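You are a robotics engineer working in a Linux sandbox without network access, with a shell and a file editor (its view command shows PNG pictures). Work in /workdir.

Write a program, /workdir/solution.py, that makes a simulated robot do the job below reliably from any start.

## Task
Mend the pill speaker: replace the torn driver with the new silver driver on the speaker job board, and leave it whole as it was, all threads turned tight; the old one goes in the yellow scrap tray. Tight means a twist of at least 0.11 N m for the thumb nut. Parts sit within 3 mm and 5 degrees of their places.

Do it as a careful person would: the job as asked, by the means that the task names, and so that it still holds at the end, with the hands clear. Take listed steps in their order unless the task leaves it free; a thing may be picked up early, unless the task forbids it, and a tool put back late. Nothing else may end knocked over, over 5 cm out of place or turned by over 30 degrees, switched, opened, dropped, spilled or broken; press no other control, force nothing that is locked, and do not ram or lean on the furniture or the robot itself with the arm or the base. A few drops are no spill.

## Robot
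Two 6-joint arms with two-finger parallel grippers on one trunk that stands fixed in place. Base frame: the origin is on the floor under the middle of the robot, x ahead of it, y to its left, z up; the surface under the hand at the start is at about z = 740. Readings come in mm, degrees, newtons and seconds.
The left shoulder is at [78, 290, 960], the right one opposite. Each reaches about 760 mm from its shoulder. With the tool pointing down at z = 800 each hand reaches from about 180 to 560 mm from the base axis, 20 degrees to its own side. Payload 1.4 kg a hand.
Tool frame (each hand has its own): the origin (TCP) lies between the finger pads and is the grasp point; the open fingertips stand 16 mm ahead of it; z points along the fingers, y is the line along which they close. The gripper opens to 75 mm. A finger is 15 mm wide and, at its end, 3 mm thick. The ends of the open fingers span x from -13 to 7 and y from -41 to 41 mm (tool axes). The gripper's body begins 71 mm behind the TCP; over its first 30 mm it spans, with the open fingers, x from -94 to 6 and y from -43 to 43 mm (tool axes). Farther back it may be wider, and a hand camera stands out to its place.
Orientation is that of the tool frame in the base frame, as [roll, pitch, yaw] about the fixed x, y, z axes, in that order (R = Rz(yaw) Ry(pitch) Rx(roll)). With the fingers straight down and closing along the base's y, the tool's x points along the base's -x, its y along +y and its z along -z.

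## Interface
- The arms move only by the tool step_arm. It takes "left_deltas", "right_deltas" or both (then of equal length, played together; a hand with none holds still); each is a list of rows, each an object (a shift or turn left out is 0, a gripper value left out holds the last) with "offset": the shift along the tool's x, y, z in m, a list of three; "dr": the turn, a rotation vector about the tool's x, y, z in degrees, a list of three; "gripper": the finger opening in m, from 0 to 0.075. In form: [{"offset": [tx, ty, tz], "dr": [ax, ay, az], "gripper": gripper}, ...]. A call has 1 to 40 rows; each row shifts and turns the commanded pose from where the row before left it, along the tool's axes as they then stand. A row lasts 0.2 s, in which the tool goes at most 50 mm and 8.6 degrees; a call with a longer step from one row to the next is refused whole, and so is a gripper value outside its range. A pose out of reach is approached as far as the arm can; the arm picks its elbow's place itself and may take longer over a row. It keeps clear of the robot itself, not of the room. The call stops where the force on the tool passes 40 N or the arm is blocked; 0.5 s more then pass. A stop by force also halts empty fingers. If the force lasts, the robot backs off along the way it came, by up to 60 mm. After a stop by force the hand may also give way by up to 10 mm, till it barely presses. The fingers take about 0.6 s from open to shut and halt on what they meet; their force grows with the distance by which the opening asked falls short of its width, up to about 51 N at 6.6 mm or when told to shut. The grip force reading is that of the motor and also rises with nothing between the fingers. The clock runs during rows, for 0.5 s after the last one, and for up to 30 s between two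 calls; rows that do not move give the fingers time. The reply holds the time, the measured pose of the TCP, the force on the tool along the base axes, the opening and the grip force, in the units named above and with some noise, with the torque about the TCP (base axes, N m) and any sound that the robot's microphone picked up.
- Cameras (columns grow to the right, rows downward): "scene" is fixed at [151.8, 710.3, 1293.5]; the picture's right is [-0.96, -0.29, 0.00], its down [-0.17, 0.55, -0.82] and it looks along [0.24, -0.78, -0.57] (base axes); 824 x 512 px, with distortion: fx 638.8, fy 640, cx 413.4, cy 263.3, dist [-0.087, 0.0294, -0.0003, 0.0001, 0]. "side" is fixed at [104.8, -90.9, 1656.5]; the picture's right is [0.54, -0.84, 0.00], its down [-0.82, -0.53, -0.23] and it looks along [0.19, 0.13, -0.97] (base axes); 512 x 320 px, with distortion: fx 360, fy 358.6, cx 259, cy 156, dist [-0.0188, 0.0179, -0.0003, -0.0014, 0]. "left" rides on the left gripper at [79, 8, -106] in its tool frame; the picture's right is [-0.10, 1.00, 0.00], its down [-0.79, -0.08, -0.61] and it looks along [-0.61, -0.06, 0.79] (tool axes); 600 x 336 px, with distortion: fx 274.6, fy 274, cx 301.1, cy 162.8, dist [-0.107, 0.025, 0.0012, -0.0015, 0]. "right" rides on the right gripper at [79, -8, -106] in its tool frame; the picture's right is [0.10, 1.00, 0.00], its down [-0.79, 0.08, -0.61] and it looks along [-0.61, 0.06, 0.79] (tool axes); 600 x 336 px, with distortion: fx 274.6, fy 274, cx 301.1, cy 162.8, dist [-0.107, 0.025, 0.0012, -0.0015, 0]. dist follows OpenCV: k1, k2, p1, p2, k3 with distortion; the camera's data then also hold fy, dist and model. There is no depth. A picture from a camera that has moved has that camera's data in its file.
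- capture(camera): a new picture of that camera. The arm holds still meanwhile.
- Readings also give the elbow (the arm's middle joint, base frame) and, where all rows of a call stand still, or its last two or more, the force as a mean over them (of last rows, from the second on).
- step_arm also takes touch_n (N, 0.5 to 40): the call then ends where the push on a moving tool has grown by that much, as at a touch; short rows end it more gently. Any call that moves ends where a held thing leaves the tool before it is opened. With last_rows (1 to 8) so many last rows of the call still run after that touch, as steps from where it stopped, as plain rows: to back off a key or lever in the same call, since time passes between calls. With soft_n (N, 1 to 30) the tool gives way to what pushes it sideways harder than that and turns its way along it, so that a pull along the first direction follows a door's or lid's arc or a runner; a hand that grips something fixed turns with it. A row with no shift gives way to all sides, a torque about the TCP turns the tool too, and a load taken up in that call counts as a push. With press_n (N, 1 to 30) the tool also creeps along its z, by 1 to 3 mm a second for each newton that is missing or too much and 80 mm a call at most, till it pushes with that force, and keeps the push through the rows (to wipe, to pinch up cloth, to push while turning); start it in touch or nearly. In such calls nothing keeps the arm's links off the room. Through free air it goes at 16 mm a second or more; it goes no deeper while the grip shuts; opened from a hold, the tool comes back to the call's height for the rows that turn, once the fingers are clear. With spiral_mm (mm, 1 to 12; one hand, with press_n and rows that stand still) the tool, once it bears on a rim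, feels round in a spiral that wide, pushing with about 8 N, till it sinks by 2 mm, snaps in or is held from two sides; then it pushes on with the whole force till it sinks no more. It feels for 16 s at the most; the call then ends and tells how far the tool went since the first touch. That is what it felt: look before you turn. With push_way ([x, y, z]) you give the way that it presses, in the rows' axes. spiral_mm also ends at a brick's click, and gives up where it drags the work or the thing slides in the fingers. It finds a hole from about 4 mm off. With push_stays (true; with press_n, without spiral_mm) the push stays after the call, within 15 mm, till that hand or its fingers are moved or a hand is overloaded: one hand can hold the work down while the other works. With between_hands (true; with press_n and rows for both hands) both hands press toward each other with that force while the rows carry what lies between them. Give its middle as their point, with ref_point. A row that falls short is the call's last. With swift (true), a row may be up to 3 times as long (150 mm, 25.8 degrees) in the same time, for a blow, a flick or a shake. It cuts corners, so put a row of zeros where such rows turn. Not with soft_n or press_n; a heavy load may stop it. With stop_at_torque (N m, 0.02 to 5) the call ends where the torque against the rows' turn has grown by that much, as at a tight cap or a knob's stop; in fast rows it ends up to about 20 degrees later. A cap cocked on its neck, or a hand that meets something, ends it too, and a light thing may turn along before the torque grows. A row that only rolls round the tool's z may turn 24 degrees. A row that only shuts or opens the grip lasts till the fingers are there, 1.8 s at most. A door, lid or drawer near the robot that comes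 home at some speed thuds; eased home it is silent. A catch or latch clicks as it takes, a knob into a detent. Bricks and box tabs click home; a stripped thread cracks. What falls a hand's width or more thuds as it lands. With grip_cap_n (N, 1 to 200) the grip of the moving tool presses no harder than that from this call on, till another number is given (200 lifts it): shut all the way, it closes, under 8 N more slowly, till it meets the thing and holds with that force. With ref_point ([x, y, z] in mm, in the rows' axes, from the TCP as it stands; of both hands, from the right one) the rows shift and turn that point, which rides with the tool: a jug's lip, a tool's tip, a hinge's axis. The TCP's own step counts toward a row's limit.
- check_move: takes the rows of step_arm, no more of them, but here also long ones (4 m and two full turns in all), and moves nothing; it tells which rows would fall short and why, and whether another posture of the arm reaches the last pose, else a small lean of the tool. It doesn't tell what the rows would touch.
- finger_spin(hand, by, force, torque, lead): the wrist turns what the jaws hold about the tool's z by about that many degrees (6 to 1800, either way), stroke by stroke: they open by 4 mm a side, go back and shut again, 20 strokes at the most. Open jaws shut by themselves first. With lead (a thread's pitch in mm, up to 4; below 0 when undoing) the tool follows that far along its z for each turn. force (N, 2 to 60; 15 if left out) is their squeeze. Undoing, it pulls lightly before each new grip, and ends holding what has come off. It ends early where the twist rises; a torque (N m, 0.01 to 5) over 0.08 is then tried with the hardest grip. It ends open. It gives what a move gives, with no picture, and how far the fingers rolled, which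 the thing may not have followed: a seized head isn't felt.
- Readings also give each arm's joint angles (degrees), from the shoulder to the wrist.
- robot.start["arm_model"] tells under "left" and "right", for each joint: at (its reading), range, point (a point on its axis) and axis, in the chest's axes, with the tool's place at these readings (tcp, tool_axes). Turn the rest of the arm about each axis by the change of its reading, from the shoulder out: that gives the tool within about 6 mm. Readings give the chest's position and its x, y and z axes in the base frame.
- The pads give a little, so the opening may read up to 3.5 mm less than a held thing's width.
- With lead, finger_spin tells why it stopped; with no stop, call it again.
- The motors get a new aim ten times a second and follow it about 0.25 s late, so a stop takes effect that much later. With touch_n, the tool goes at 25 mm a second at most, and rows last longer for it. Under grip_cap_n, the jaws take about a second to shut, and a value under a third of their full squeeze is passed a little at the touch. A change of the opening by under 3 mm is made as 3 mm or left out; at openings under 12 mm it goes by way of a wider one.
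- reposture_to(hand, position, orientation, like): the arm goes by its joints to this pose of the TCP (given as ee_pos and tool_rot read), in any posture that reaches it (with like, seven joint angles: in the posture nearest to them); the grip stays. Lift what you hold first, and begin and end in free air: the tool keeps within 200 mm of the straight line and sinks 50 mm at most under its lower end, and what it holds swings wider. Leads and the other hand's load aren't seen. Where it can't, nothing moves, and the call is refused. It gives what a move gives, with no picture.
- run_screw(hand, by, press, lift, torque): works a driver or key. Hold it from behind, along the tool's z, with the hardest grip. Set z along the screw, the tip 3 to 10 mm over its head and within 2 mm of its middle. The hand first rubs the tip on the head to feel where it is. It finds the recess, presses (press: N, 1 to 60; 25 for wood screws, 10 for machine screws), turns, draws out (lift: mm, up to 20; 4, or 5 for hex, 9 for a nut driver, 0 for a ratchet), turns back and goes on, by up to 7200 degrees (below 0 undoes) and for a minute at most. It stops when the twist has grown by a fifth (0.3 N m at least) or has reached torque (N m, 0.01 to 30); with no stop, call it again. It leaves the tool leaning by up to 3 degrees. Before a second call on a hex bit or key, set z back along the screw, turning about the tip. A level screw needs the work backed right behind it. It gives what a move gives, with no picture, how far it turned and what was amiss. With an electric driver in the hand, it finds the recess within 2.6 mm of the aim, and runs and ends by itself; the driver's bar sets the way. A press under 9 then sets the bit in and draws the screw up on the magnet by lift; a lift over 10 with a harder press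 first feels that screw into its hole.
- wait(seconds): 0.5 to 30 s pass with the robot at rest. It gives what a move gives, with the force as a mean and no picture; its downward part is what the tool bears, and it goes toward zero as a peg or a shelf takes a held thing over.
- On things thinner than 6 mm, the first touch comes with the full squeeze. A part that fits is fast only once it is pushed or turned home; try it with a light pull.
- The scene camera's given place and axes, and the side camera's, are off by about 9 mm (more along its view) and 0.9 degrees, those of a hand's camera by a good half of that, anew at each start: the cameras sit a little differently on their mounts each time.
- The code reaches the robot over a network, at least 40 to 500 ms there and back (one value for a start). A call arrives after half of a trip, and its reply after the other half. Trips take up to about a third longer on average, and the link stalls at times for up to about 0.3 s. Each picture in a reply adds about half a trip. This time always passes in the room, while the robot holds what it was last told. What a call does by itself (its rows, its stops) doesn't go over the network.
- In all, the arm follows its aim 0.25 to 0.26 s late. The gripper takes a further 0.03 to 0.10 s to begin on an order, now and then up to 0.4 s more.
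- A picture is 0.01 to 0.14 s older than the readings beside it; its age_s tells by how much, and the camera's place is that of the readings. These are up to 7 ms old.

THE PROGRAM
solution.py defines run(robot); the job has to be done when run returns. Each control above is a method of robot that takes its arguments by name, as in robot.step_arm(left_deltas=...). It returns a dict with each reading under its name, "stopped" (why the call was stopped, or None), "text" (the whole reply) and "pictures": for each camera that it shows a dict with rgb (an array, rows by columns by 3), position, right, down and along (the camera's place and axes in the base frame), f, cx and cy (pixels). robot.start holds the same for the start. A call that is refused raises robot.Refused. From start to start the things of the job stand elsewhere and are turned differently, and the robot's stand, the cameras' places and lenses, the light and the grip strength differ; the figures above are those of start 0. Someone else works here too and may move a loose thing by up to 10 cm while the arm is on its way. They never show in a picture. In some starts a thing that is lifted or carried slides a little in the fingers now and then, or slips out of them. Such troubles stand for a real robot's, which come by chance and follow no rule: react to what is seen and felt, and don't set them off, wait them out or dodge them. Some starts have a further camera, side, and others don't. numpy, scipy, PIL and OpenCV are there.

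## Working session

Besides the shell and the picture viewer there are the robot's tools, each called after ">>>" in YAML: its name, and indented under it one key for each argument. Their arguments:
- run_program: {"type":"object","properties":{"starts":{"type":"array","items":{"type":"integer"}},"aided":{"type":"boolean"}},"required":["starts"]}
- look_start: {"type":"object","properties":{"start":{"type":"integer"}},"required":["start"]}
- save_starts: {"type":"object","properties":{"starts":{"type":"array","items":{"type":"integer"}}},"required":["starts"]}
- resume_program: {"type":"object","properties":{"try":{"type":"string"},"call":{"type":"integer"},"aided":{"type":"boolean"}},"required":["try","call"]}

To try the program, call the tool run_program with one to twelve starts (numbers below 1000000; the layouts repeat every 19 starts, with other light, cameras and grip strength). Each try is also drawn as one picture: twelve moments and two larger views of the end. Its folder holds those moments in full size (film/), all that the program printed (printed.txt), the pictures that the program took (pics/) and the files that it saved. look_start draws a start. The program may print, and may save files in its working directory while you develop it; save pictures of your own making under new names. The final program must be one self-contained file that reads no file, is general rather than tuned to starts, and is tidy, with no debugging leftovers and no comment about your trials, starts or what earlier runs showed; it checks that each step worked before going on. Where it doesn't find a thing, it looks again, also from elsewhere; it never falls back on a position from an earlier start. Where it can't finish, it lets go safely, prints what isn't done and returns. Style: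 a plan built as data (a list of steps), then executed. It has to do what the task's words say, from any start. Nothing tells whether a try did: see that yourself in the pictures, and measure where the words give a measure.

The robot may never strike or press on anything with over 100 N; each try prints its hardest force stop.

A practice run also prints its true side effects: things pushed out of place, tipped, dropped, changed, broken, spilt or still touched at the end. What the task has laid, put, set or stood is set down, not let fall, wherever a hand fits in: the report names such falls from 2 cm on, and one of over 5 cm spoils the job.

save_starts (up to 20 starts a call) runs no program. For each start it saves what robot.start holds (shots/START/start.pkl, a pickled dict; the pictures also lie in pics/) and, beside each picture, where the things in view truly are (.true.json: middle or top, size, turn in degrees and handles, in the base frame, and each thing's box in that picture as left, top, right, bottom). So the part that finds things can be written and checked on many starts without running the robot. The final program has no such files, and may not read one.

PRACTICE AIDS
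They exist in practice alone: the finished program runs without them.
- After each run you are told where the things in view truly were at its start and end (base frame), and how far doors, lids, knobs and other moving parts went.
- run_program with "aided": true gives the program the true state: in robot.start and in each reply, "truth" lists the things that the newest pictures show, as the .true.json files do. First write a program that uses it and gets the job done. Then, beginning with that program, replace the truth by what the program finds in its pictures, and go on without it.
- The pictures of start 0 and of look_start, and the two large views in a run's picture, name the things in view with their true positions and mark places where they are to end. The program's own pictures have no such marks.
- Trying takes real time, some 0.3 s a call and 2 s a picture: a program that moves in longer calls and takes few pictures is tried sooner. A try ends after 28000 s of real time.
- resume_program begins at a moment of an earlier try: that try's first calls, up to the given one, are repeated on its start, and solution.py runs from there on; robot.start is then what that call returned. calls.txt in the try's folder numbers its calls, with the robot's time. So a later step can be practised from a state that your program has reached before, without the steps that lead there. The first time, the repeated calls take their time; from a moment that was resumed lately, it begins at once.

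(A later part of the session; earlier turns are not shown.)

```bash
cd /workdir; mkdir -p tools tmp; cat > tools/table.py <<'E'
import json,glob,pickle
for s in range(19):
    seen={}
    for f in sorted(glob.glob(f'shots/{s}/pics/*.true.json')):
        for t in json.load(open(f))['things']:
            seen[t['name']]=t
    d=pickle.load(open(f'shots/{s}/start.pkl','rb'))
    g=lambda n:(tuple(int(v) for v in seen[n]['centre'][:2])+(int(seen[n]['yaw']),)) if n in seen else None
    print(s,'spk',g('pill speaker housing'),'drv',g('silver driver'),'tray',g('scrap tray'),'rest',g('parts rest'),'board',g('speaker job board'),'leaf',g('speaker leaflet'),list(d['pictures']),d['pictures']['scene']['position'],d['left_ee_pos'],d['right_ee_pos'],d['chest position'])
E
python3 tools/table.py
python3 -c "
import cv2,numpy as np
ims=[cv2.resize(cv2.imread(f'shots/{s}/pics/000_scene.png'),(618,384),interpolation=cv2.INTER_AREA) for s in range(19)]
ims.append(ims[0]*0)
cv2.imwrite('tmp/a.png',np.vstack([np.hstack(ims[i*3:i*3+3]) for i in range(3)]))
cv2.imwrite('tmp/b.png',np.vstack([np.hstack(ims[9+i*3:9+i*3+3]) for i in range(3)]))
im=cv2.imread('shots/0/pics/000_scene.png')[40:400,30:360]
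cv2.imwrite('tmp/c.png',cv2.resize(im,None,fx=3.5,fy=3.5,interpolation=cv2.INTER_CUBIC))
"
```

```text
0 spk (405, 91, -109) drv (323, 259, -83) tray (291, -118, -32) rest (220, 44, -89) board (315, 46, -89) leaf (612, 61, -90) ['scene', 'right', 'left', 'side'] [ 151.8  710.3 1293.5] [299.3, 146.7, 1023.3] [309.9, -119.1, 973.0] [-0.1, -0.0, 959.9]
1 spk (526, 89, -63) drv (494, 327, -148) tray (521, -138, -90) rest (368, 98, -90) board (463, 98, -90) leaf None ['scene', 'right', 'left', 'side'] [ 287.8  654.8 1428.6] [297.3, 152.4, 974.2] [315.3, -107.4, 972.9] [-0.0, 0.0, 960.0]
2 spk (447, 82, -104) drv (300, 217, -39) tray (454, -115, 45) rest (264, 46, -92) board (359, 43, -92) leaf (677, 7, -92) ['scene', 'right', 'left', 'side'] [ 564.6  482.6 1503.1] [294.8, 158.6, 972.9] [258.6, -79.8, 1003.6] [-0.1, -0.0, 960.0]
3 spk (501, 98, -69) drv (461, 424, -14) tray (509, -87, -91) rest (358, 151, -91) board (453, 149, -91) leaf None ['scene', 'right', 'left', 'side'] [ 566.2  862.7 1826.9] [331.3, 213.7, 972.5] [264.7, -69.3, 972.3] [0.1, -0.1, 960.1]
4 spk (508, 34, -96) drv (382, 114, 41) tray (411, -195, 120) rest (310, -5, -91) board (405, -7, -91) leaf (710, -66, -96) ['scene', 'right', 'left', 'side'] [ 259.3  549.8 1361.4] [316.1, 99.8, 973.7] [293.1, -158.2, 972.2] [-0.1, -0.0, 960.0]
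5 spk (450, 127, -66) drv (466, 360, 80) tray (420, -82, -89) rest (261, 150, -89) board (356, 152, -89) leaf (684, 19, -91) ['scene', 'right', 'left', 'side'] [ 625.5  714.  1418.4] [320.0, 232.3, 1028.8] [265.0, -51.4, 973.2] [0.0, 0.1, 960.0]
6 spk (521, 153, -102) drv (417, 238, -165) tray (521, -95, -90) rest (366, 140, -90) board (461, 140, -90) leaf None ['scene', 'right', 'left', 'side'] [  22.5  883.3 1568.7] [316.0, 236.3, 1013.8] [267.4, -32.4, 1000.8] [0.0, 0.0, 960.1]
7 spk (375, 89, -95) drv (279, 300, -154) tray (298, -128, -7) rest (217, 50, -90) board (312, 50, -90) leaf (611, 50, -85) ['scene', 'right', 'left', 'side'] [ -64.2  648.6 1335.3] [326.3, 226.4, 974.9] [265.2, -68.9, 973.4] [-0.0, -0.0, 960.0]
8 spk (415, 34, -79) drv (354, 247, 63) tray (250, -116, -126) rest (217, -8, -89) board (312, -7, -89) leaf (613, -61, -95) ['scene', 'right', 'left', 'side'] [ 359.8  928.7 1666.6] [302.3, 144.8, 1007.9] [293.1, -160.5, 972.4] [0.1, 0.1, 960.0]
9 spk (418, 62, -98) drv (407, 256, 23) tray (266, -34, -118) rest (213, 102, -92) board (308, 98, -92) leaf (629, 17, -91) ['scene', 'right', 'left', 'side'] [ 183.3 1083.8 1482.1] [305.9, 132.2, 973.3] [260.8, -76.2, 1018.7] [0.2, 0.0, 960.1]
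10 spk (415, 349, -94) drv (577, 414, -157) tray (558, 112, 135) rest (369, 158, -89) board (464, 160, -89) leaf None ['scene', 'right', 'left', 'side'] [ -59.3  995.  1676.6] [271.0, 289.9, 1032.1] [266.4, 46.9, 973.3] [-0.1, 0.0, 960.0]
11 spk (402, 87, -79) drv (422, 287, -58) tray (433, -106, -85) rest (267, 54, -89) board (362, 55, -89) leaf (657, 33, -89) ['scene', 'right', 'left', 'side'] [ 612.4 -442.  1420.1] [341.9, 198.5, 972.6] [309.0, -121.3, 973.6] [-0.0, 0.1, 960.1]
12 spk (467, 118, -84) drv (528, 341, 134) tray (366, -2, 92) rest (308, 147, -87) board (402, 151, -87) leaf None ['scene', 'right', 'left', 'side'] [ 190.   558.5 1552.7] [283.7, 178.0, 993.1] [259.1, -80.4, 1004.4] [0.2, -0.1, 959.9]
13 spk (408, 75, -95) drv (417, 285, 111) tray (287, -31, 86) rest (214, 90, -91) board (309, 88, -91) leaf (628, 60, -90) ['scene', 'right', 'left', 'side'] [  85.8  764.  1335.8] [294.9, 155.2, 973.7] [260.1, -71.7, 973.6] [0.1, -0.1, 960.1]
14 spk (473, 199, -93) drv (344, 269, 108) tray (364, -78, 140) rest (250, 56, -90) board (345, 57, -90) leaf (649, -20, -85) ['scene', 'right', 'left', 'side'] [ 584.5  634.1 1451. ] [282.0, 275.4, 1018.2] [269.2, -18.8, 1001.2] [0.2, -0.0, 960.0]
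15 spk (489, 148, -72) drv (382, 339, -101) tray (453, -131, -92) rest (305, 109, -92) board (400, 106, -92) leaf None ['scene', 'right', 'left', 'side'] [ 133.3  654.9 1383. ] [309.3, 247.9, 1028.7] [266.7, -60.5, 973.1] [-0.2, -0.1, 960.1]
16 spk (273, 263, -83) drv (367, 139, -5) tray (412, -80, -127) rest (246, 87, -89) board (341, 88, -89) leaf (653, 75, -90) ['scene', 'right', 'left', 'side'] [  30.1  681.8 1445.3] [271.8, 286.6, 973.6] [268.6, 29.3, 974.4] [-0.1, -0.1, 960.0]
17 spk (469, -20, -104) drv (468, 267, -127) tray (470, -230, -89) rest (312, 3, -89) board (407, 4, -89) leaf (708, -43, -86) ['scene', 'right', 'left', 'side'] [ 185.7  482.7 1529.7] [255.1, 96.8, 1007.2] [292.0, -161.1, 972.8] [0.1, -0.2, 960.0]
18 spk (422, 134, -74) drv (435, 400, 168) tray (378, -88, -90) rest (223, 147, -90) board (318, 147, -90) leaf (623, 139, -90) ['scene', 'right', 'left', 'side'] [ -79.8  681.  1337.3] [333.5, 214.3, 972.6] [267.0, -56.0, 976.0] [-0.0, 0.0, 960.0]
```

View /workdir/tmp/a.png

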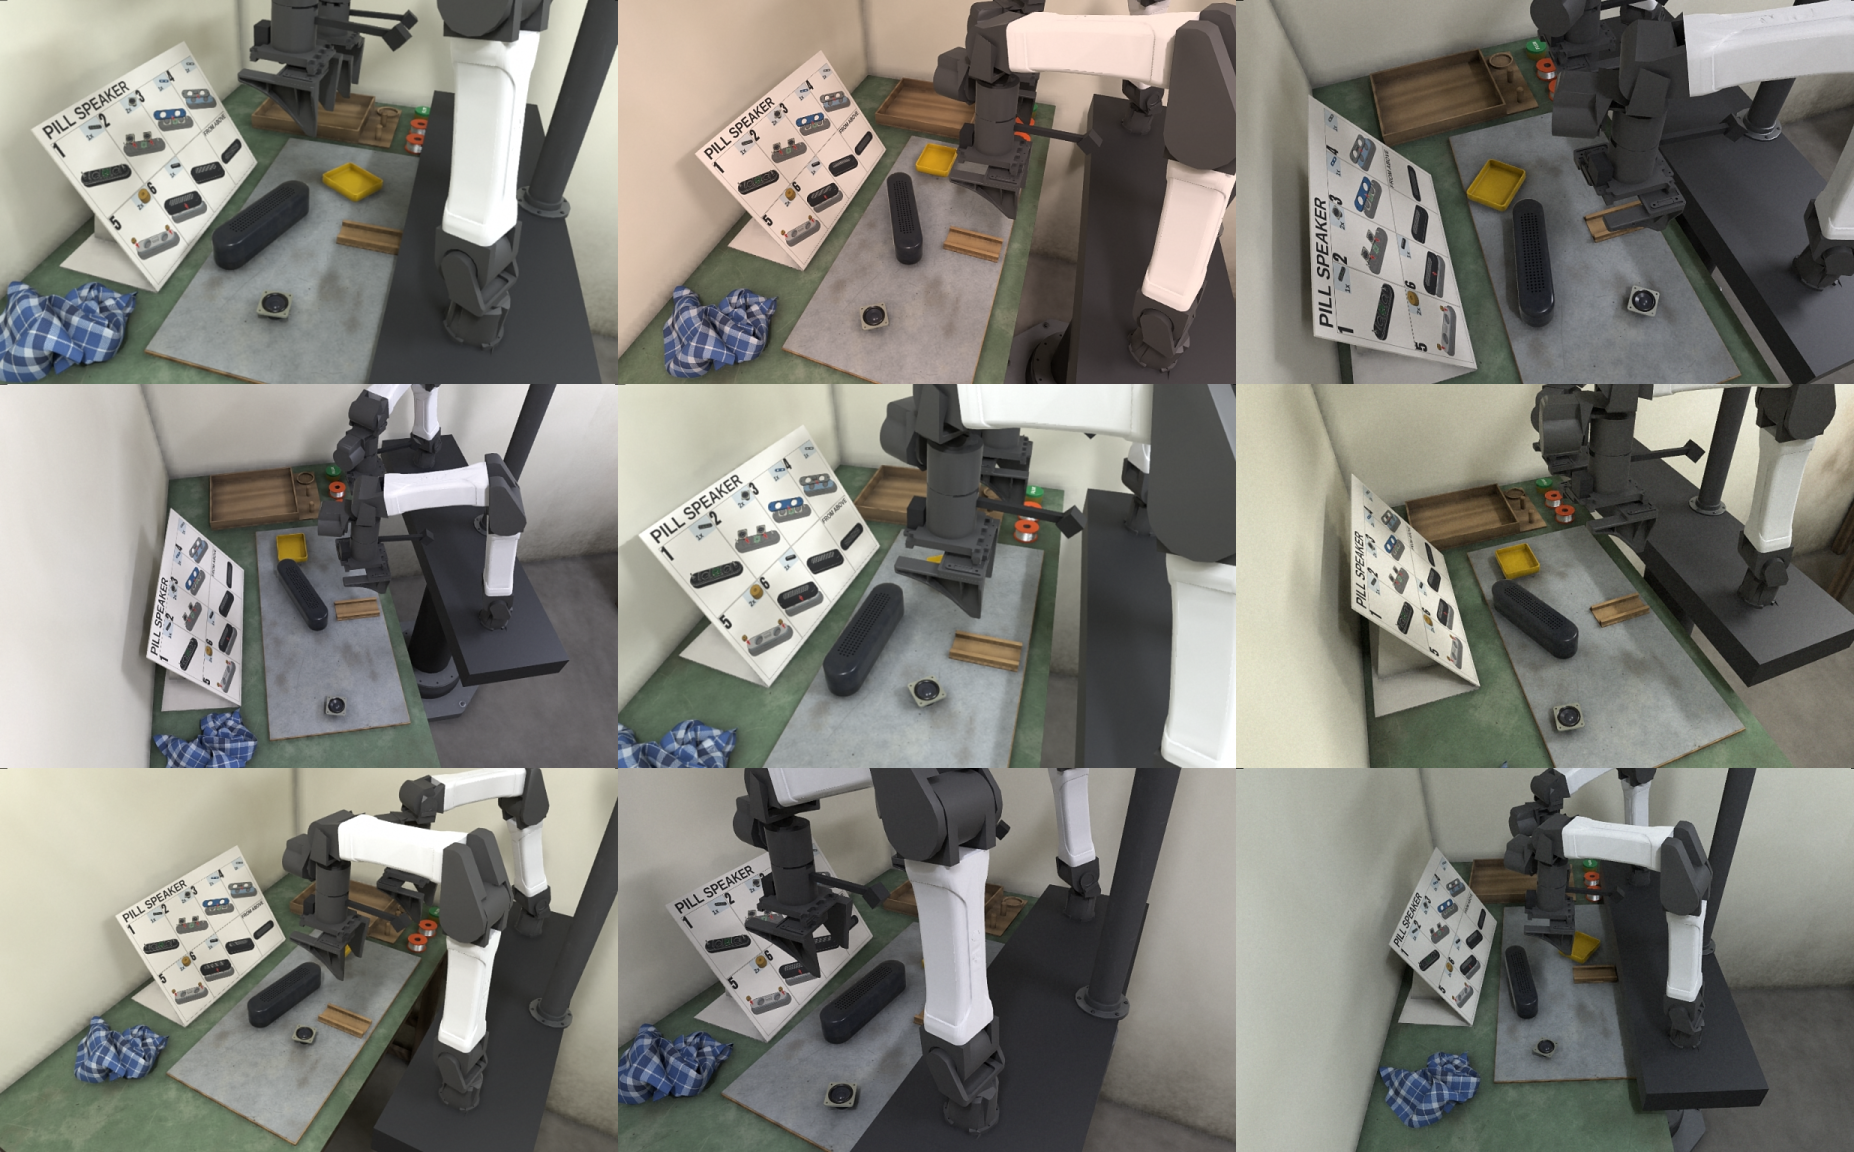

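View /workdir/tmp/c.png

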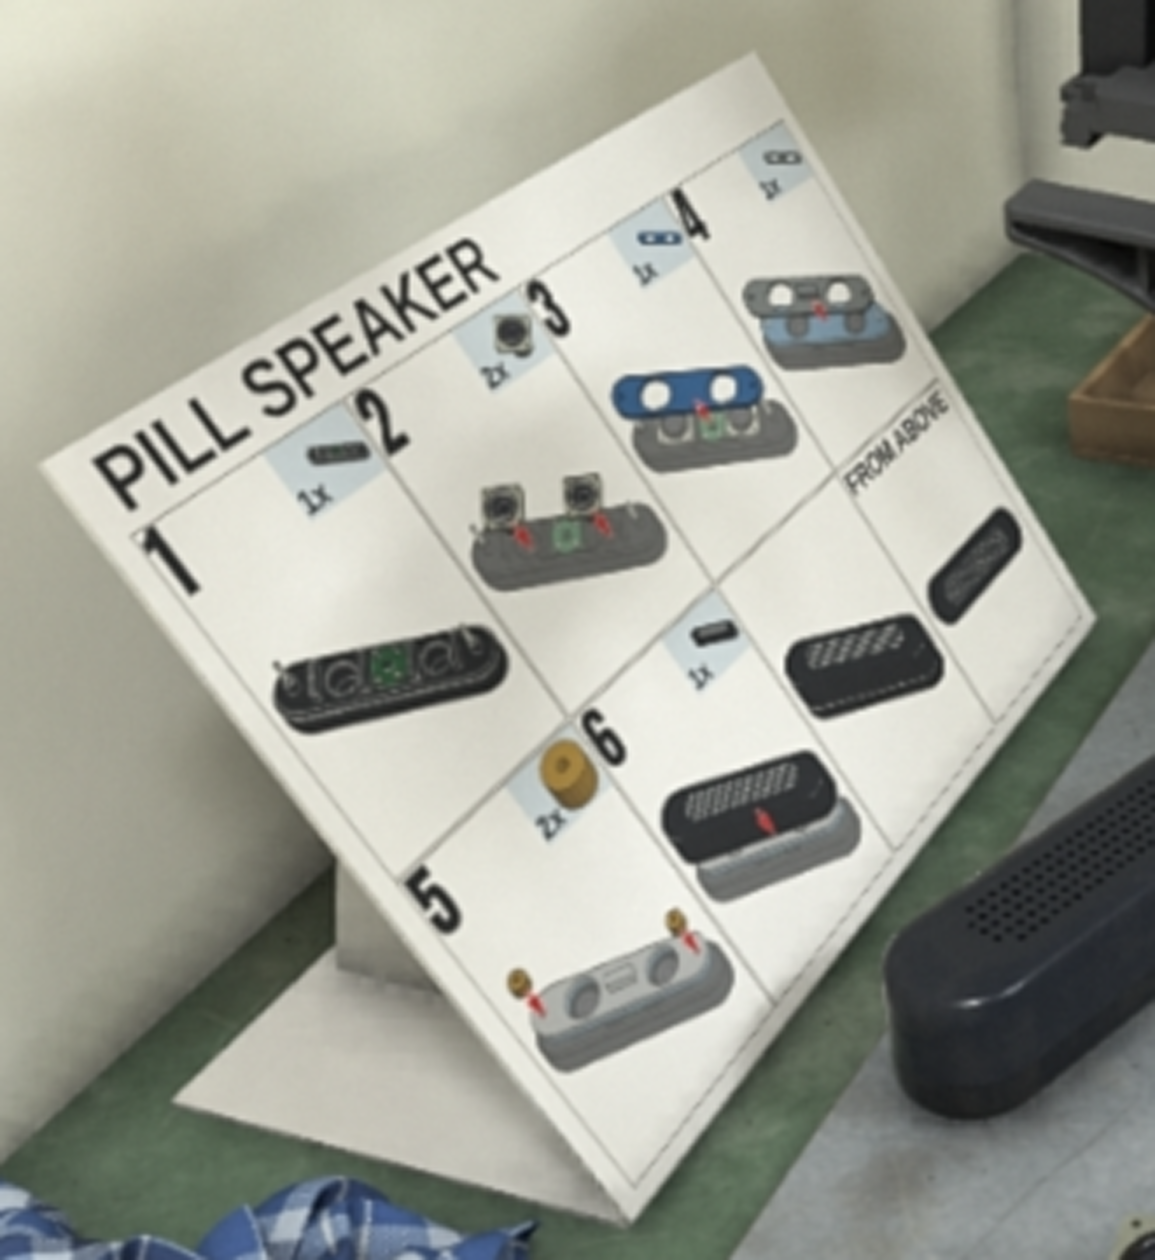

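```bash
cd /workdir; python3 -c "
import cv2,numpy as np
ims=[cv2.imread(f'shots/{s}/pics/000_left.png') for s in range(19)]
cv2.imwrite('tmp/a.png',np.vstack([np.hstack(ims[i*3:i*3+3]) for i in range(3)]))
im=cv2.imread('shots/1/pics/000_left.png')
cv2.imwrite('tmp/c.png',cv2.resize(im,None,fx=2.5,fy=2.5,interpolation=cv2.INTER_CUBIC))
import json
for s in range(19):
    d=json.load(open(f'shots/{s}/pics/000_left.json')); print(s,d['f'],d['fy'],d['cx'],d['cy'],d['dist'],ims[s].shape)
"
```

```text
0 274.6 274.0 301.1 162.8 [-0.107, 0.025, 0.0012, -0.0015, 0] (336, 600, 3)
1 274.6 274.0 301.1 162.8 [-0.107, 0.025, 0.0012, -0.0015, 0] (336, 600, 3)
2 274.6 274.0 301.1 162.8 [-0.107, 0.025, 0.0012, -0.0015, 0] (336, 600, 3)
3 274.6 274.0 301.1 162.8 [-0.107, 0.025, 0.0012, -0.0015, 0] (336, 600, 3)
4 274.6 274.0 301.1 162.8 [-0.107, 0.025, 0.0012, -0.0015, 0] (336, 600, 3)
5 274.6 274.0 301.1 162.8 [-0.107, 0.025, 0.0012, -0.0015, 0] (336, 600, 3)
6 274.6 274.0 301.1 162.8 [-0.107, 0.025, 0.0012, -0.0015, 0] (336, 600, 3)
7 274.6 274.0 301.1 162.8 [-0.107, 0.025, 0.0012, -0.0015, 0] (336, 600, 3)
8 274.6 274.0 301.1 162.8 [-0.107, 0.025, 0.0012, -0.0015, 0] (336, 600, 3)
9 274.6 274.0 301.1 162.8 [-0.107, 0.025, 0.0012, -0.0015, 0] (336, 600, 3)
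10 274.6 274.0 301.1 162.8 [-0.107, 0.025, 0.0012, -0.0015, 0] (336, 600, 3)
11 274.6 274.0 301.1 162.8 [-0.107, 0.025, 0.0012, -0.0015, 0] (336, 600, 3)
12 274.6 274.0 301.1 162.8 [-0.107, 0.025, 0.0012, -0.0015, 0] (336, 600, 3)
13 274.6 274.0 301.1 162.8 [-0.107, 0.025, 0.0012, -0.0015, 0] (336, 600, 3)
14 274.6 274.0 301.1 162.8 [-0.107, 0.025, 0.0012, -0.0015, 0] (336, 600, 3)
15 274.6 274.0 301.1 162.8 [-0.107, 0.025, 0.0012, -0.0015, 0] (336, 600, 3)
16 274.6 274.0 301.1 162.8 [-0.107, 0.025, 0.0012, -0.0015, 0] (336, 600, 3)
17 274.6 274.0 301.1 162.8 [-0.107, 0.025, 0.0012, -0.0015, 0] (336, 600, 3)
18 274.6 274.0 301.1 162.8 [-0.107, 0.025, 0.0012, -0.0015, 0] (336, 600, 3)
```

View /workdir/tmp/a.png

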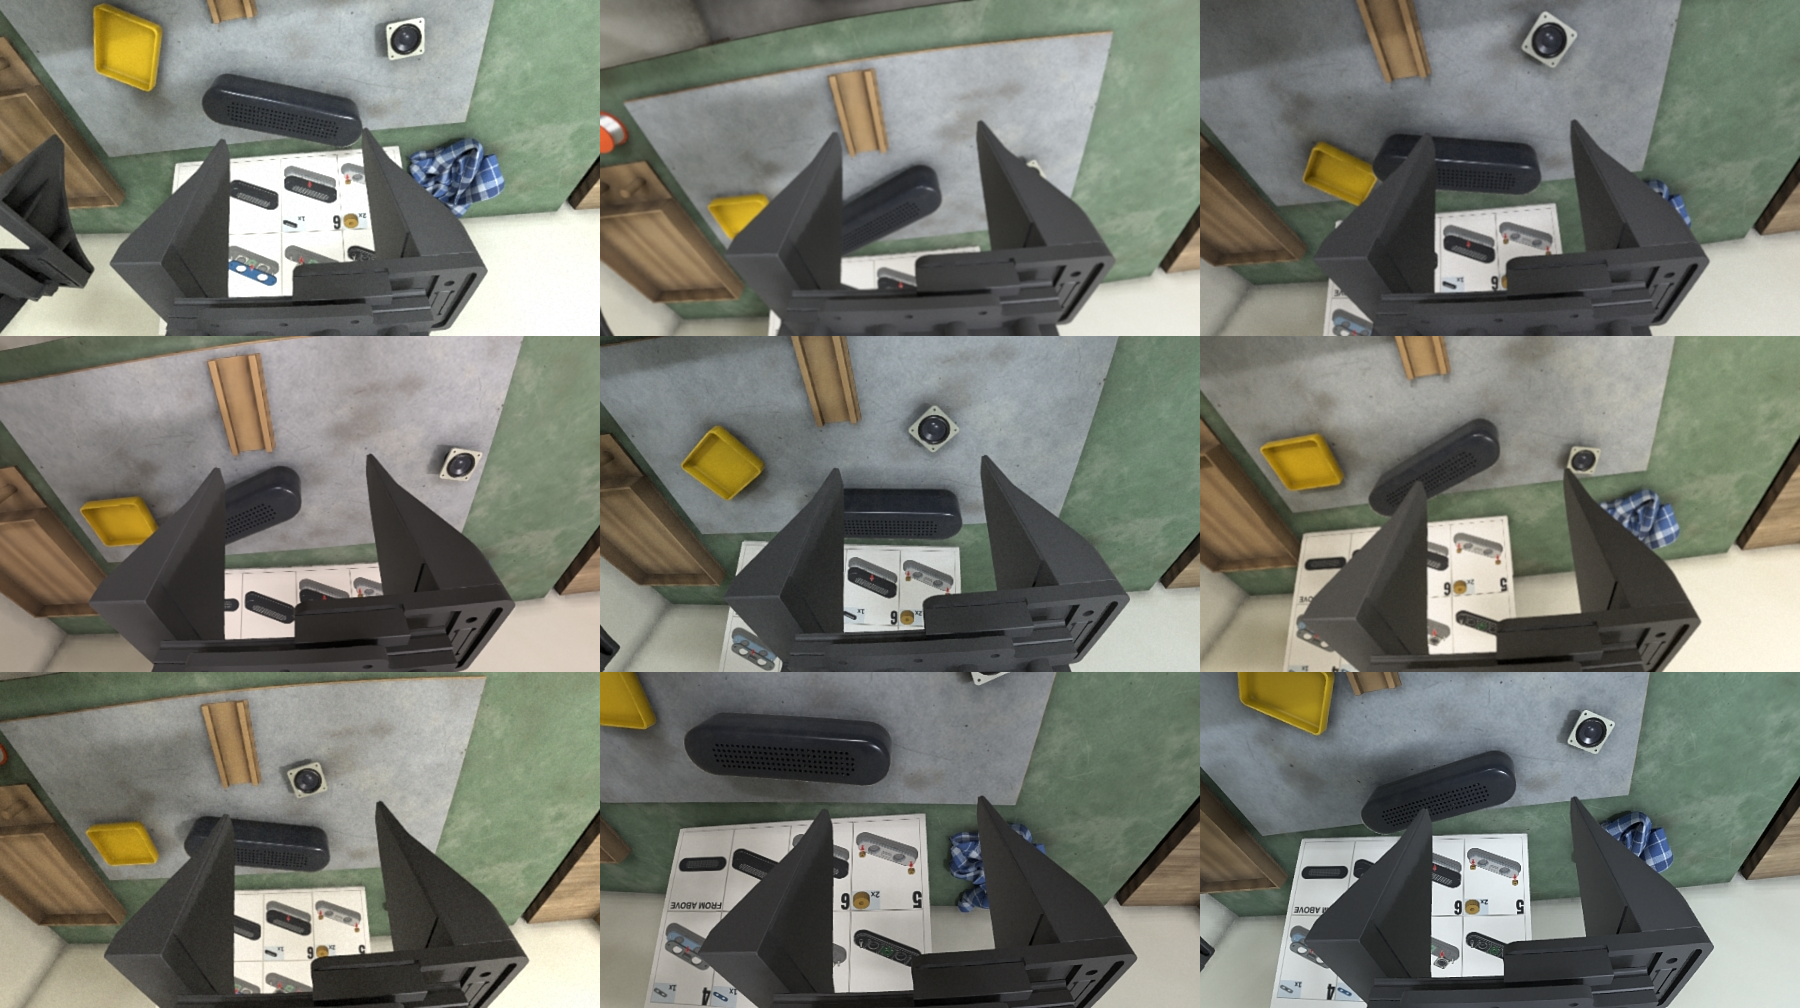

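```bash
cd /workdir; cat > tools/base0.py <<'E'
import numpy as np, pickle, os
from scipy.spatial.transform import Rotation as Rot
np.set_printoptions(precision=1, suppress=True, linewidth=200)
def rpy(a): return Rot.from_euler('xyz', a, degrees=True).as_matrix()
def down(yaw, pitch=0): return Rot.from_euler('z', yaw, degrees=True).as_matrix() @ Rot.from_euler('y', pitch, degrees=True).as_matrix() @ np.diag([-1., 1, -1])
class Arm:
    def __init__(s, robot, side):
        s.r, s.side = robot, side
        s.last = robot.start
        s.p, s.R = s.pose()
        s.log = []
    def pose(s, rep=None):
        rep = rep or s.last
        return np.array(rep[s.side + '_ee_pos']), rpy(rep[s.side + '_tool_rot'])
    def rows(s, p, R, step=30, turn=7, grip=None):
        rv = Rot.from_matrix(s.R.T @ R).as_rotvec(degrees=True)
        n = max(1, int(np.ceil(max(np.linalg.norm(p - s.p) / step, np.linalg.norm(rv) / turn))))
        rows = []; Rc = s.R.copy(); d = (p - s.p) / n
        for i in range(n):
            row = {'offset': (Rc.T @ d / 1000).tolist(), 'dr': (rv / n).tolist()}
            if grip is not None: row['gripper'] = grip / 1000
            rows.append(row); Rc = Rc @ Rot.from_rotvec(rv / n, degrees=True).as_matrix()
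        return rows
    def go(s, p, R=None, step=30, turn=7, grip=None, hold=0, **kw):
        p = np.array(p, float); R = s.R if R is None else R
        rows = s.rows(p, R, step, turn, grip) + [{}] * hold
        rows = [r or {'offset': [0, 0, 0]} for r in rows]
        rep = s.r.step_arm(**{s.side + '_deltas': rows}, **kw)
        s.last = rep; s.p, s.R = p, R
        s.show('go')
        return rep
    def show(s, tag):
        rep = s.last; mp, mR = s.pose()
        print(tag, 't', rep['time'], 'cmd', s.p, 'err', mp - s.p, 'rot', Rot.from_matrix(mR @ s.R.T).as_rotvec(degrees=True), 'F', rep[s.side + '_contact_force'], 'M', rep[s.side + '_moment'], 'w', rep[s.side + '_width'], rep[s.side + '_finger_force'], 'stop', rep['stopped'], list(rep.get('pictures', {})))
    def grip(s, w, **kw):
        s.last = s.r.step_arm(**{s.side + '_deltas': [{'gripper': w / 1000}]}, **kw); s.show('grip')
    def snap(s, cam=None):
        rep = s.r.capture(camera=cam or s.side)
        s.log.append(rep)
        return rep
def thing(rep, name):
    for t in rep['truth'] if isinstance(rep['truth'], list) else rep['truth']['things']:
        if t['name'] == name: return t
E
cat tools/base0.py > solution.py; cat >> solution.py <<'E'
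def run(robot):
    print(robot.start['truth'])
    print([m for m in dir(robot) if not m.startswith('__')], os.getcwd())
    L = Arm(robot, 'left'); Rr = Arm(robot, 'right')
    Rr.go([250, -300, 973], down(0))
    print(Rr.last['text']); print(Rr.last.keys())
    g = thing(robot.start, 'pill speaker grille')
    c = np.array(g['centre']); yaw = g['yaw'] + 90
    L.go([c[0], c[1], 950], down(yaw))
    L.go(L.p, hold=3)
    r = L.snap(); print(r['text']); print(r.keys())
    L.go([c[0], c[1], 900], down(yaw + 90)); L.snap()
    L.go([c[0], c[1], 850], down(yaw + 90)); L.snap()
    L.go([c[0], c[1], 830], down(yaw + 90), step=10); L.snap(); L.snap('scene')
    L.go([c[0], c[1], 950], down(yaw + 90)); L.snap()
    L.go([380, 60, 950], down(0, -25)); L.snap()
    L.go([380, 60, 1000], down(0, -45)); L.snap()
    L.grip(0); L.snap()
    L.grip(20); L.snap()
    L.grip(75); L.snap()
    pickle.dump(L.log, open('log.pkl', 'wb'))
E
```

```text
(no output)
```

>>> run_program:
  starts: [0]
  aided: true

```text
start 0: the program ran to its end; ended at 25 s after 23 calls; force stops 0; side effects: none; picture: runs/002_start0/film.png
truly, at the start (base frame, mm): pill speaker housing middle [405.0, 91.0, 776.0], turned -109.0 degrees; silver driver middle [323.0, 259.0, 762.0], turned -83.0 degrees; pill speaker grille middle [405.0, 91.0, 790.0], turned -109.0 degrees; yellow scrap tray top [291.0, -118.0, 753.0], turned 148.0 degrees; scrap tray middle [291.0, -118.0, 759.0], turned -32.0 degrees; speaker job board middle [315.0, 46.0, 744.0], turned -89.0 degrees; parts rest middle [220.0, 44.0, 756.0], turned -89.0 degrees; solder reel middle [181.0, -340.0, 754.0], turned -85.0 degrees; speaker leaflet middle [612.0, 61.0, 873.0], turned -90.0 degrees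; solder reel middle [181.0, -426.0, 754.0], turned -94.0 degrees; wooden caddy middle [421.0, -430.0, 762.0], turned -90.0 degrees
truly, at the end (base frame, mm): pill speaker housing middle [405.0, 91.0, 776.0], turned -109.0 degrees; silver driver middle [323.0, 259.0, 762.0], turned -83.0 degrees; pill speaker grille middle [405.0, 91.0, 790.0], turned -109.0 degrees; yellow scrap tray top [291.0, -118.0, 753.0], turned 148.0 degrees; solder reel middle [181.0, -340.0, 754.0], turned -85.0 degrees; solder reel middle [181.0, -426.0, 754.0], turned -94.0 degrees; speaker job board middle [315.0, 46.0, 744.0], turned -89.0 degrees; scrap tray middle [291.0, -118.0, 759.0], turned -32.0 degrees; parts rest middle [220.0, 44.0, 756.0], turned -89.0 degrees; speaker leaflet middle [612.0, 61.0, 873.0], turned -90.0 degrees; flux tin middle [181.0, -510.0, 755.0], turned -90.0 degrees; wooden caddy middle [421.0, -430.0, 762.0], turned -90.0 degrees
 263.1, 1217.9]
right_ee_pos: [254.8, -297.7, 971.4]
right_tool_rot: [-179.7, 0.5, 178.6]
right_contact_force: [3.0, 0.9, 1.8]
right_moment: [0.02, -0.09, -0.07]
right_width: 75.0
right_finger_force: 0.1
right_joint angles: [0.5, -7.7, 0.0, 113.6, 73.6, 90.3, 1.8]
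right_elbow: [44.9, -300.0, 1222.0]
right joints allow a turn about the tool's z of: [130.0, -130.0]
chest position: [-0.1, -0.0, 959.9]
chest axes: [[1.0, 0.0, 0.0], [0.0, 1.0, 0.0], [0.0, 0.0, 1.0]]
dict_keys(['stopped', 'text', 'time', 'left_ee_pos', 'left_tool_rot', 'left_contact_force', 'left_moment', 'left_width', 'left_finger_force', 'left_joint angles', 'left_elbow', 'right_ee_pos', 'right_tool_rot', 'right_contact_force', 'right_moment', 'right_width', 'right_finger_force', 'right_joint angles', 'right_elbow', "right joints allow a turn about the tool's z of", 'chest position', 'chest axes', 'truth', 'pictures'])
go t 3.8 cmd [405.  91. 950.] err [-1.5  3.4  2.5] rot [ 0.4 -0.   1.7] F [-6.5, 4.0, -2.5] M [0.06, 0.01, 0.07] w 75.0 0.0 stop None []
go t 5.4 cmd [405.  91. 950.] err [-0.7  3.3  3.2] rot [ 0.4 -0.1  1. ] F [-7.1, 4.6, -2.9] M [-0.01, -0.01, 0.02] w 75.0 0.0 stop None []
taken
dict_keys(['stopped', 'text', 'taken', 'truth', 'pictures'])
go t 9.0 cmd [405.  91. 900.] err [-4.   0.4 -7.2] rot [ 1.1  1.6 -2.3] F [7.0, -3.0, 0.4] M [0.04, 0.05, -0.04] w 75.0 0.1 stop None []
go t 10.6 cmd [405.  91. 850.] err [-3.6  0.3  9.9] rot [ 0.4 -0.  -0.8] F [-0.6, 0.8, 2.0] M [0.06, 0.03, -0.08] w 75.0 0.1 stop None []
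go t 12.1 cmd [405.  91. 830.] err [ 0.  -1.8  9.2] rot [ 0.1 -0.6 -0.7] F [-0.1, 0.4, 2.3] M [0.06, 0.08, -0.07] w 75.0 0.0 stop None []
go t 14.3 cmd [405.  91. 950.] err [ 5.4 -3.2 -9.5] rot [ 0.2 -0.5 -0.7] F [0.5, -0.6, -2.3] M [0.02, -0.08, -0.08] w 75.0 0.1 stop None []
go t 17.6 cmd [380.  60. 950.] err [-2.4 -0.4 -6. ] rot [-0.3  2.1  1.7] F [5.7, -4.4, 1.8] M [0.0, 0.12, 0.09] w 75.0 0.1 stop None []
go t 19.5 cmd [ 380.   60. 1000.] err [-3.7 -2.7 -4.5] rot [-0.6  2.4 -0.4] F [4.1, -3.8, 1.5] M [-0.05, 0.13, 0.02] w 75.0 0.0 stop None []
grip t 21.2 cmd [ 380.   60. 1000.] err [ 0.  -1.3 -2.9] rot [-0.3  1.2  0.1] F [1.3, -0.8, 0.7] M [-0.04, 0.09, -0.02] w 0.0 39.0 stop None []
grip t 22.7 cmd [ 380.   60. 1000.] err [ 0.  -1.2 -2.8] rot [-0.2  1.1  0.2] F [1.7, -1.1, 1.6] M [-0.06, 0.07, -0.03] w 20.1 0.1 stop None []
grip t 24.4 cmd [ 380.   60. 1000.] err [ 0.2 -0.9 -2.8] rot [-0.1  1.   0.3] F [2.2, -2.7, 1.1] M [-0.04, 0.07, -0.05] w 75.0 0.1 stop None []
```

```bash
cd /workdir; ls -R runs/002_start0; head -c 5000 runs/002_start0/printed.txt; cat runs/002_start0/calls.txt | cut -c1-200
```

```text
runs/002_start0:
calls.txt
film
film.png
log.pkl
pics
printed.txt
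solution.py

runs/002_start0/film:
00_0s.png
01_5s.png
02_5s.png
03_11s.png
04_11s.png
05_13s.png
06_13s.png
07_18s.png
08_18s.png
09_23s.png
10_23s.png
11_25s.png

runs/002_start0/pics:
000_left.json
000_left.png
000_right.json
000_right.png
000_scene.json
000_scene.png
000_side.json
000_side.png
005_left.json
005_left.png
007_left.json
007_left.png
010_left.json
010_left.png
012_left.json
012_left.png
013_scene.json
013_scene.png
015_left.json
015_left.png
017_left.json
017_left.png
020_left.json
020_left.png
022_left.json
022_left.png
024_left.json
024_left.png
027_left.json
027_left.png
[{'name': 'pill speaker housing', 'centre': [405.0, 91.0, 776.0], 'size': [230.0, 58.0, 55.0], 'yaw': -109.0, 'tilt': 0, 'foot_top_z': [749.0, 804.0]}, {'name': 'silver driver', 'centre': [323.0, 259.0, 762.0], 'size': [46.0, 46.0, 25.0], 'yaw': -83.0, 'tilt': 0, 'foot_top_z': [749.0, 774.0]}, {'name': 'pill speaker grille', 'centre': [405.0, 91.0, 790.0], 'size': [230.0, 58.0, 38.0], 'yaw': -109.0, 'tilt': 0, 'foot_top_z': [771.0, 809.0]}, {'name': 'yellow scrap tray', 'top': [291.0, -118.0, 753.0], 'size': [90.0, 76.0], 'yaw': 148.0}, {'name': 'scrap tray', 'centre': [291.0, -118.0, 759.0], 'size': [100.0, 85.0, 20.0], 'yaw': -32.0, 'tilt': 0, 'foot_top_z': [749.0, 769.0]}, {'name': 'speaker job board', 'centre': [315.0, 46.0, 744.0], 'size': [660.0, 330.0, 9.0], 'yaw': -89.0, 'tilt': 0, 'foot_top_z': [740.0, 749.0]}, {'name': 'parts rest', 'centre': [220.0, 44.0, 756.0], 'size': [60.0, 116.0, 14.0], 'yaw': -89.0, 'tilt': 0, 'foot_top_z': [749.0, 763.0]}, {'name': 'solder reel', 'centre': [181.0, -340.0, 754.0], 'size': [54.0, 54.0, 28.0], 'yaw': -85.0, 'tilt': 0, 'foot_top_z': [740.0, 768.0]}, {'name': 'speaker leaflet', 'centre': [612.0, 61.0, 873.0], 'size': [420.0, 193.0, 265.0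], 'yaw': -90.0, 'tilt': 0, 'foot_top_z': [740.0, 1005.0]}, {'name': 'solder reel', 'centre': [181.0, -426.0, 754.0], 'size': [54.0, 54.0, 28.0], 'yaw': -94.0, 'tilt': 0, 'foot_top_z': [740.0, 768.0]}, {'name': 'wooden caddy', 'centre': [421.0, -430.0, 762.0], 'size': [228.0, 356.0, 44.0], 'yaw': -90.0, 'tilt': 0, 'foot_top_z': [740.0, 784.0]}]
['Refused', '_answer', '_n', 'start'] /workdir/runs/002_start0
go t 2.1 cmd [ 250. -300.  973.] err [ 4.8  2.3 -1.6] rot [-0.3 -0.5 -1.4] F [3.0, 0.9, 1.8] M [0.02, -0.09, -0.07] w 75.0 0.1 stop None []
time: 2.1
left_ee_pos: [299.3, 146.7, 1023.3]
left_tool_rot: [179.3, -0.2, 179.3]
left_contact_force: [0.4, -0.1, 0.0]
left_moment: [-0.02, -0.02, 0.0]
left_width: 75.0
left_finger_force: 0.1
left_joint angles: [28.7, 12.4, 0.0, 81.0, 87.2, 90.5, 28.0]
left_elbow: [127.1, 263.1, 1217.9]
right_ee_pos: [254.8, -297.7, 971.4]
right_tool_rot: [-179.7, 0.5, 178.6]
right_contact_force: [3.0, 0.9, 1.8]
right_moment: [0.02, -0.09, -0.07]
right_width: 75.0
right_finger_force: 0.1
right_joint angles: [0.5, -7.7, 0.0, 113.6, 73.6, 90.3, 1.8]
right_elbow: [44.9, -300.0, 1222.0]
right joints allow a turn about the tool's z of: [130.0, -130.0]
chest position: [-0.1, -0.0, 959.9]
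chest axes: [[1.0, 0.0, 0.0], [0.0, 1.0, 0.0], [0.0, 0.0, 1.0]]
dict_keys(['stopped', 'text', 'time', 'left_ee_pos', 'left_tool_rot', 'left_contact_force', 'left_moment', 'left_width', 'left_finger_force', 'left_joint angles', 'left_elbow', 'right_ee_pos', 'right_tool_rot', 'right_contact_force', 'right_moment', 'right_width', 'right_finger_force', 'right_joint angles', 'right_elbow', "right joints allow a turn about the tool's z of", 'chest position', 'chest axes', 'truth', 'pictures'])
go t 3.8 cmd [405.  91. 950.] err [-1.5  3.4  2.5] rot [ 0.4 -0.   1.7] F [-6.5, 4.0, -2.5] M [0.06, 0.01, 0.07] w 75.0 0.0 stop None []
go t 5.4 cmd [405.  91. 950.] err [-0.7  3.3  3.2] rot [ 0.4 -0.1  1. ] F [-7.1, 4.6, -2.9] M [-0.01, -0.01, 0.02] w 75.0 0.0 stop None []
taken
dict_keys(['stopped', 'text', 'taken', 'truth', 'pictures'])
go t 9.0 cmd [405.  91. 900.] err [-4.   0.4 -7.2] rot [ 1.1  1.6 -2.3] F [7.0, -3.0, 0.4] M [0.04, 0.05, -0.04] w 75.0 0.1 stop None []
go t 10.6 cmd [405.  91. 850.] err [-3.6  0.3  9.9] rot [ 0.4 -0.  -0.8] F [-0.6, 0.8, 2.0] M [0.06, 0.03, -0.08] w 75.0 0.1 stop None []
go t 12.1 cmd [405.  91. 830.] err [ 0.  -1.8  9.2] rot [ 0.1 -0.6 -0.7] F [-0.1, 0.4, 2.3] M [0.06, 0.08, -0.07] w 75.0 0.0 stop None []
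go t 14.3 cmd [405.  91. 950.] err [ 5.4 -3.2 -9.5] rot [ 0.2 -0.5 -0.7] F [0.5, -0.6, -2.3] M [0.02, -0.08, -0.08] w 75.0 0.1 stop None []
go t 17.6 cmd [380.  60. 950.] err [-2.4 -0.4 -6. ] rot [-0.3  2.1  1.7] F [5.7, -4.4, 1.8] M [0.0, 0.12, 0.09] w 75.0 0.1 stop None []
go t 19.5 cmd [ 380.   60. 1000.] err [-3.7 -2.7 -4.5] rot [-0.6  2.4 -0.4] F [4.1, -3.8, 1.5] M [-0.05, 0.13, 0.02] w 75.0 0.0 stop None []
grip t 21.2 cmd [ 380.   60. 1000.] err [ 0.  -1.3 -2.9] rot [-0.3  1.2  0.1] F [1.3, -0.8, 0.7] M [-0.04, 0.09, -0.02] w 0.0 39.0 stop None []
grip t 22.7 cmd [ 380.   60. 1000.] err [ 0.  -1.2 -2.8] rot [-0.2  1.1  0.2] F [1.7, -1.1, 1.6] M [-0.06, 0.07, -0.03] w 20.1 0.1 stop None []
grip t 24.4 cmd [ 380.   60. 1000.] err [ 0.2 -0.9 -2.8] rot [-0.1  1.   0.3] F [2.2, -2.7, 1.1] M [-0.04, 0.07, -0.05] w 75.0 0.1 stop None []
1 2.1 s step_arm
2 3.8 s step_arm
3 5.4 s step_arm
4 5.6 s capture
5 9.0 s step_arm
6 9.3 s capture
7 10.6 s step_arm
8 10.8 s capture
9 12.1 s step_arm
10 12.3 s capture
11 12.6 s capture
12 14.3 s step_arm
13 14.5 s capture
14 17.6 s step_arm
15 17.8 s capture
16 19.5 s step_arm
17 19.7 s capture
18 21.2 s step_arm
19 21.4 s capture
20 22.7 s step_arm
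21 23.0 s capture
22 24.4 s step_arm
23 24.7 s capture
```

View /workdir/runs/002_start0/film.png

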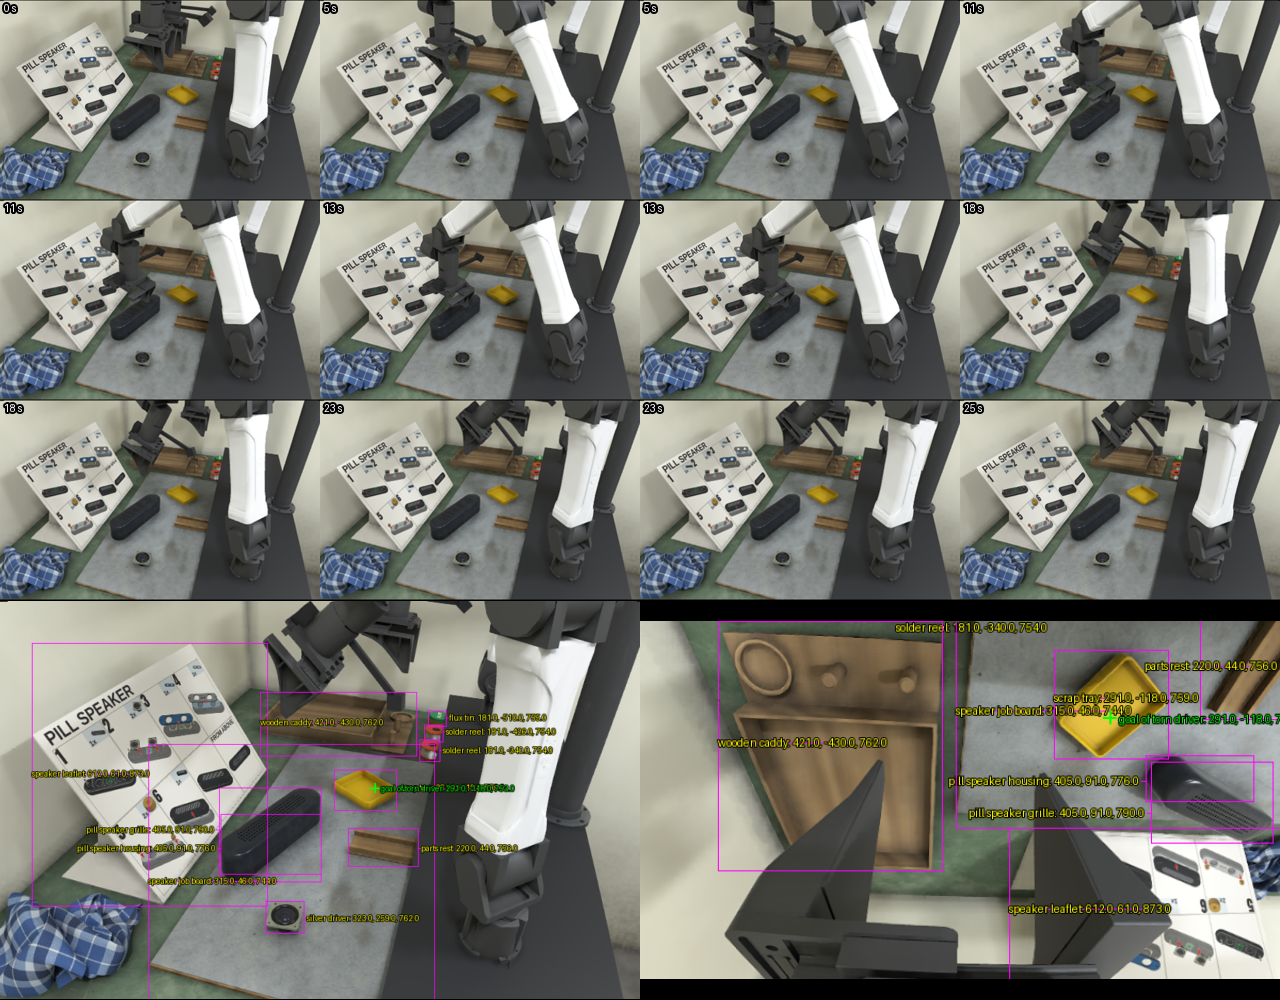

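```bash
cd /workdir; cat > tools/mont.py <<'E'
import sys,cv2,numpy as np,glob,os
# usage: mont.py out cols scale files...
out,cols,scale=sys.argv[1],int(sys.argv[2]),float(sys.argv[3])
ims=[]
for f in sys.argv[4:]:
    im=cv2.imread(f)
    if ims and im.shape!=sh: im=cv2.resize(im,(sh[1],sh[0]),interpolation=cv2.INTER_AREA)
    sh=im.shape
    im=cv2.resize(im,None,fx=scale,fy=scale,interpolation=cv2.INTER_CUBIC if scale>1 else cv2.INTER_AREA)
    cv2.putText(im,os.path.basename(f)[:-4],(3,14),0,0.5,(0,255,255),1)
    ims.append(im)
while len(ims)%cols: ims.append(ims[0]*0)
cv2.imwrite(out,np.vstack([np.hstack(ims[i:i+cols]) for i in range(0,len(ims),cols)]))
E
python3 tools/mont.py tmp/a.png 3 1 runs/002_start0/pics/0{05,07,10,12,15,17,20,22,24}_left.png; python3 -c "
import cv2
im=cv2.imread('runs/002_start0/pics/020_left.png')
cv2.imwrite('tmp/c.png',cv2.resize(im[::-1,::-1],None,fx=3,fy=3,interpolation=cv2.INTER_CUBIC))"
```

```text
(no output)
```

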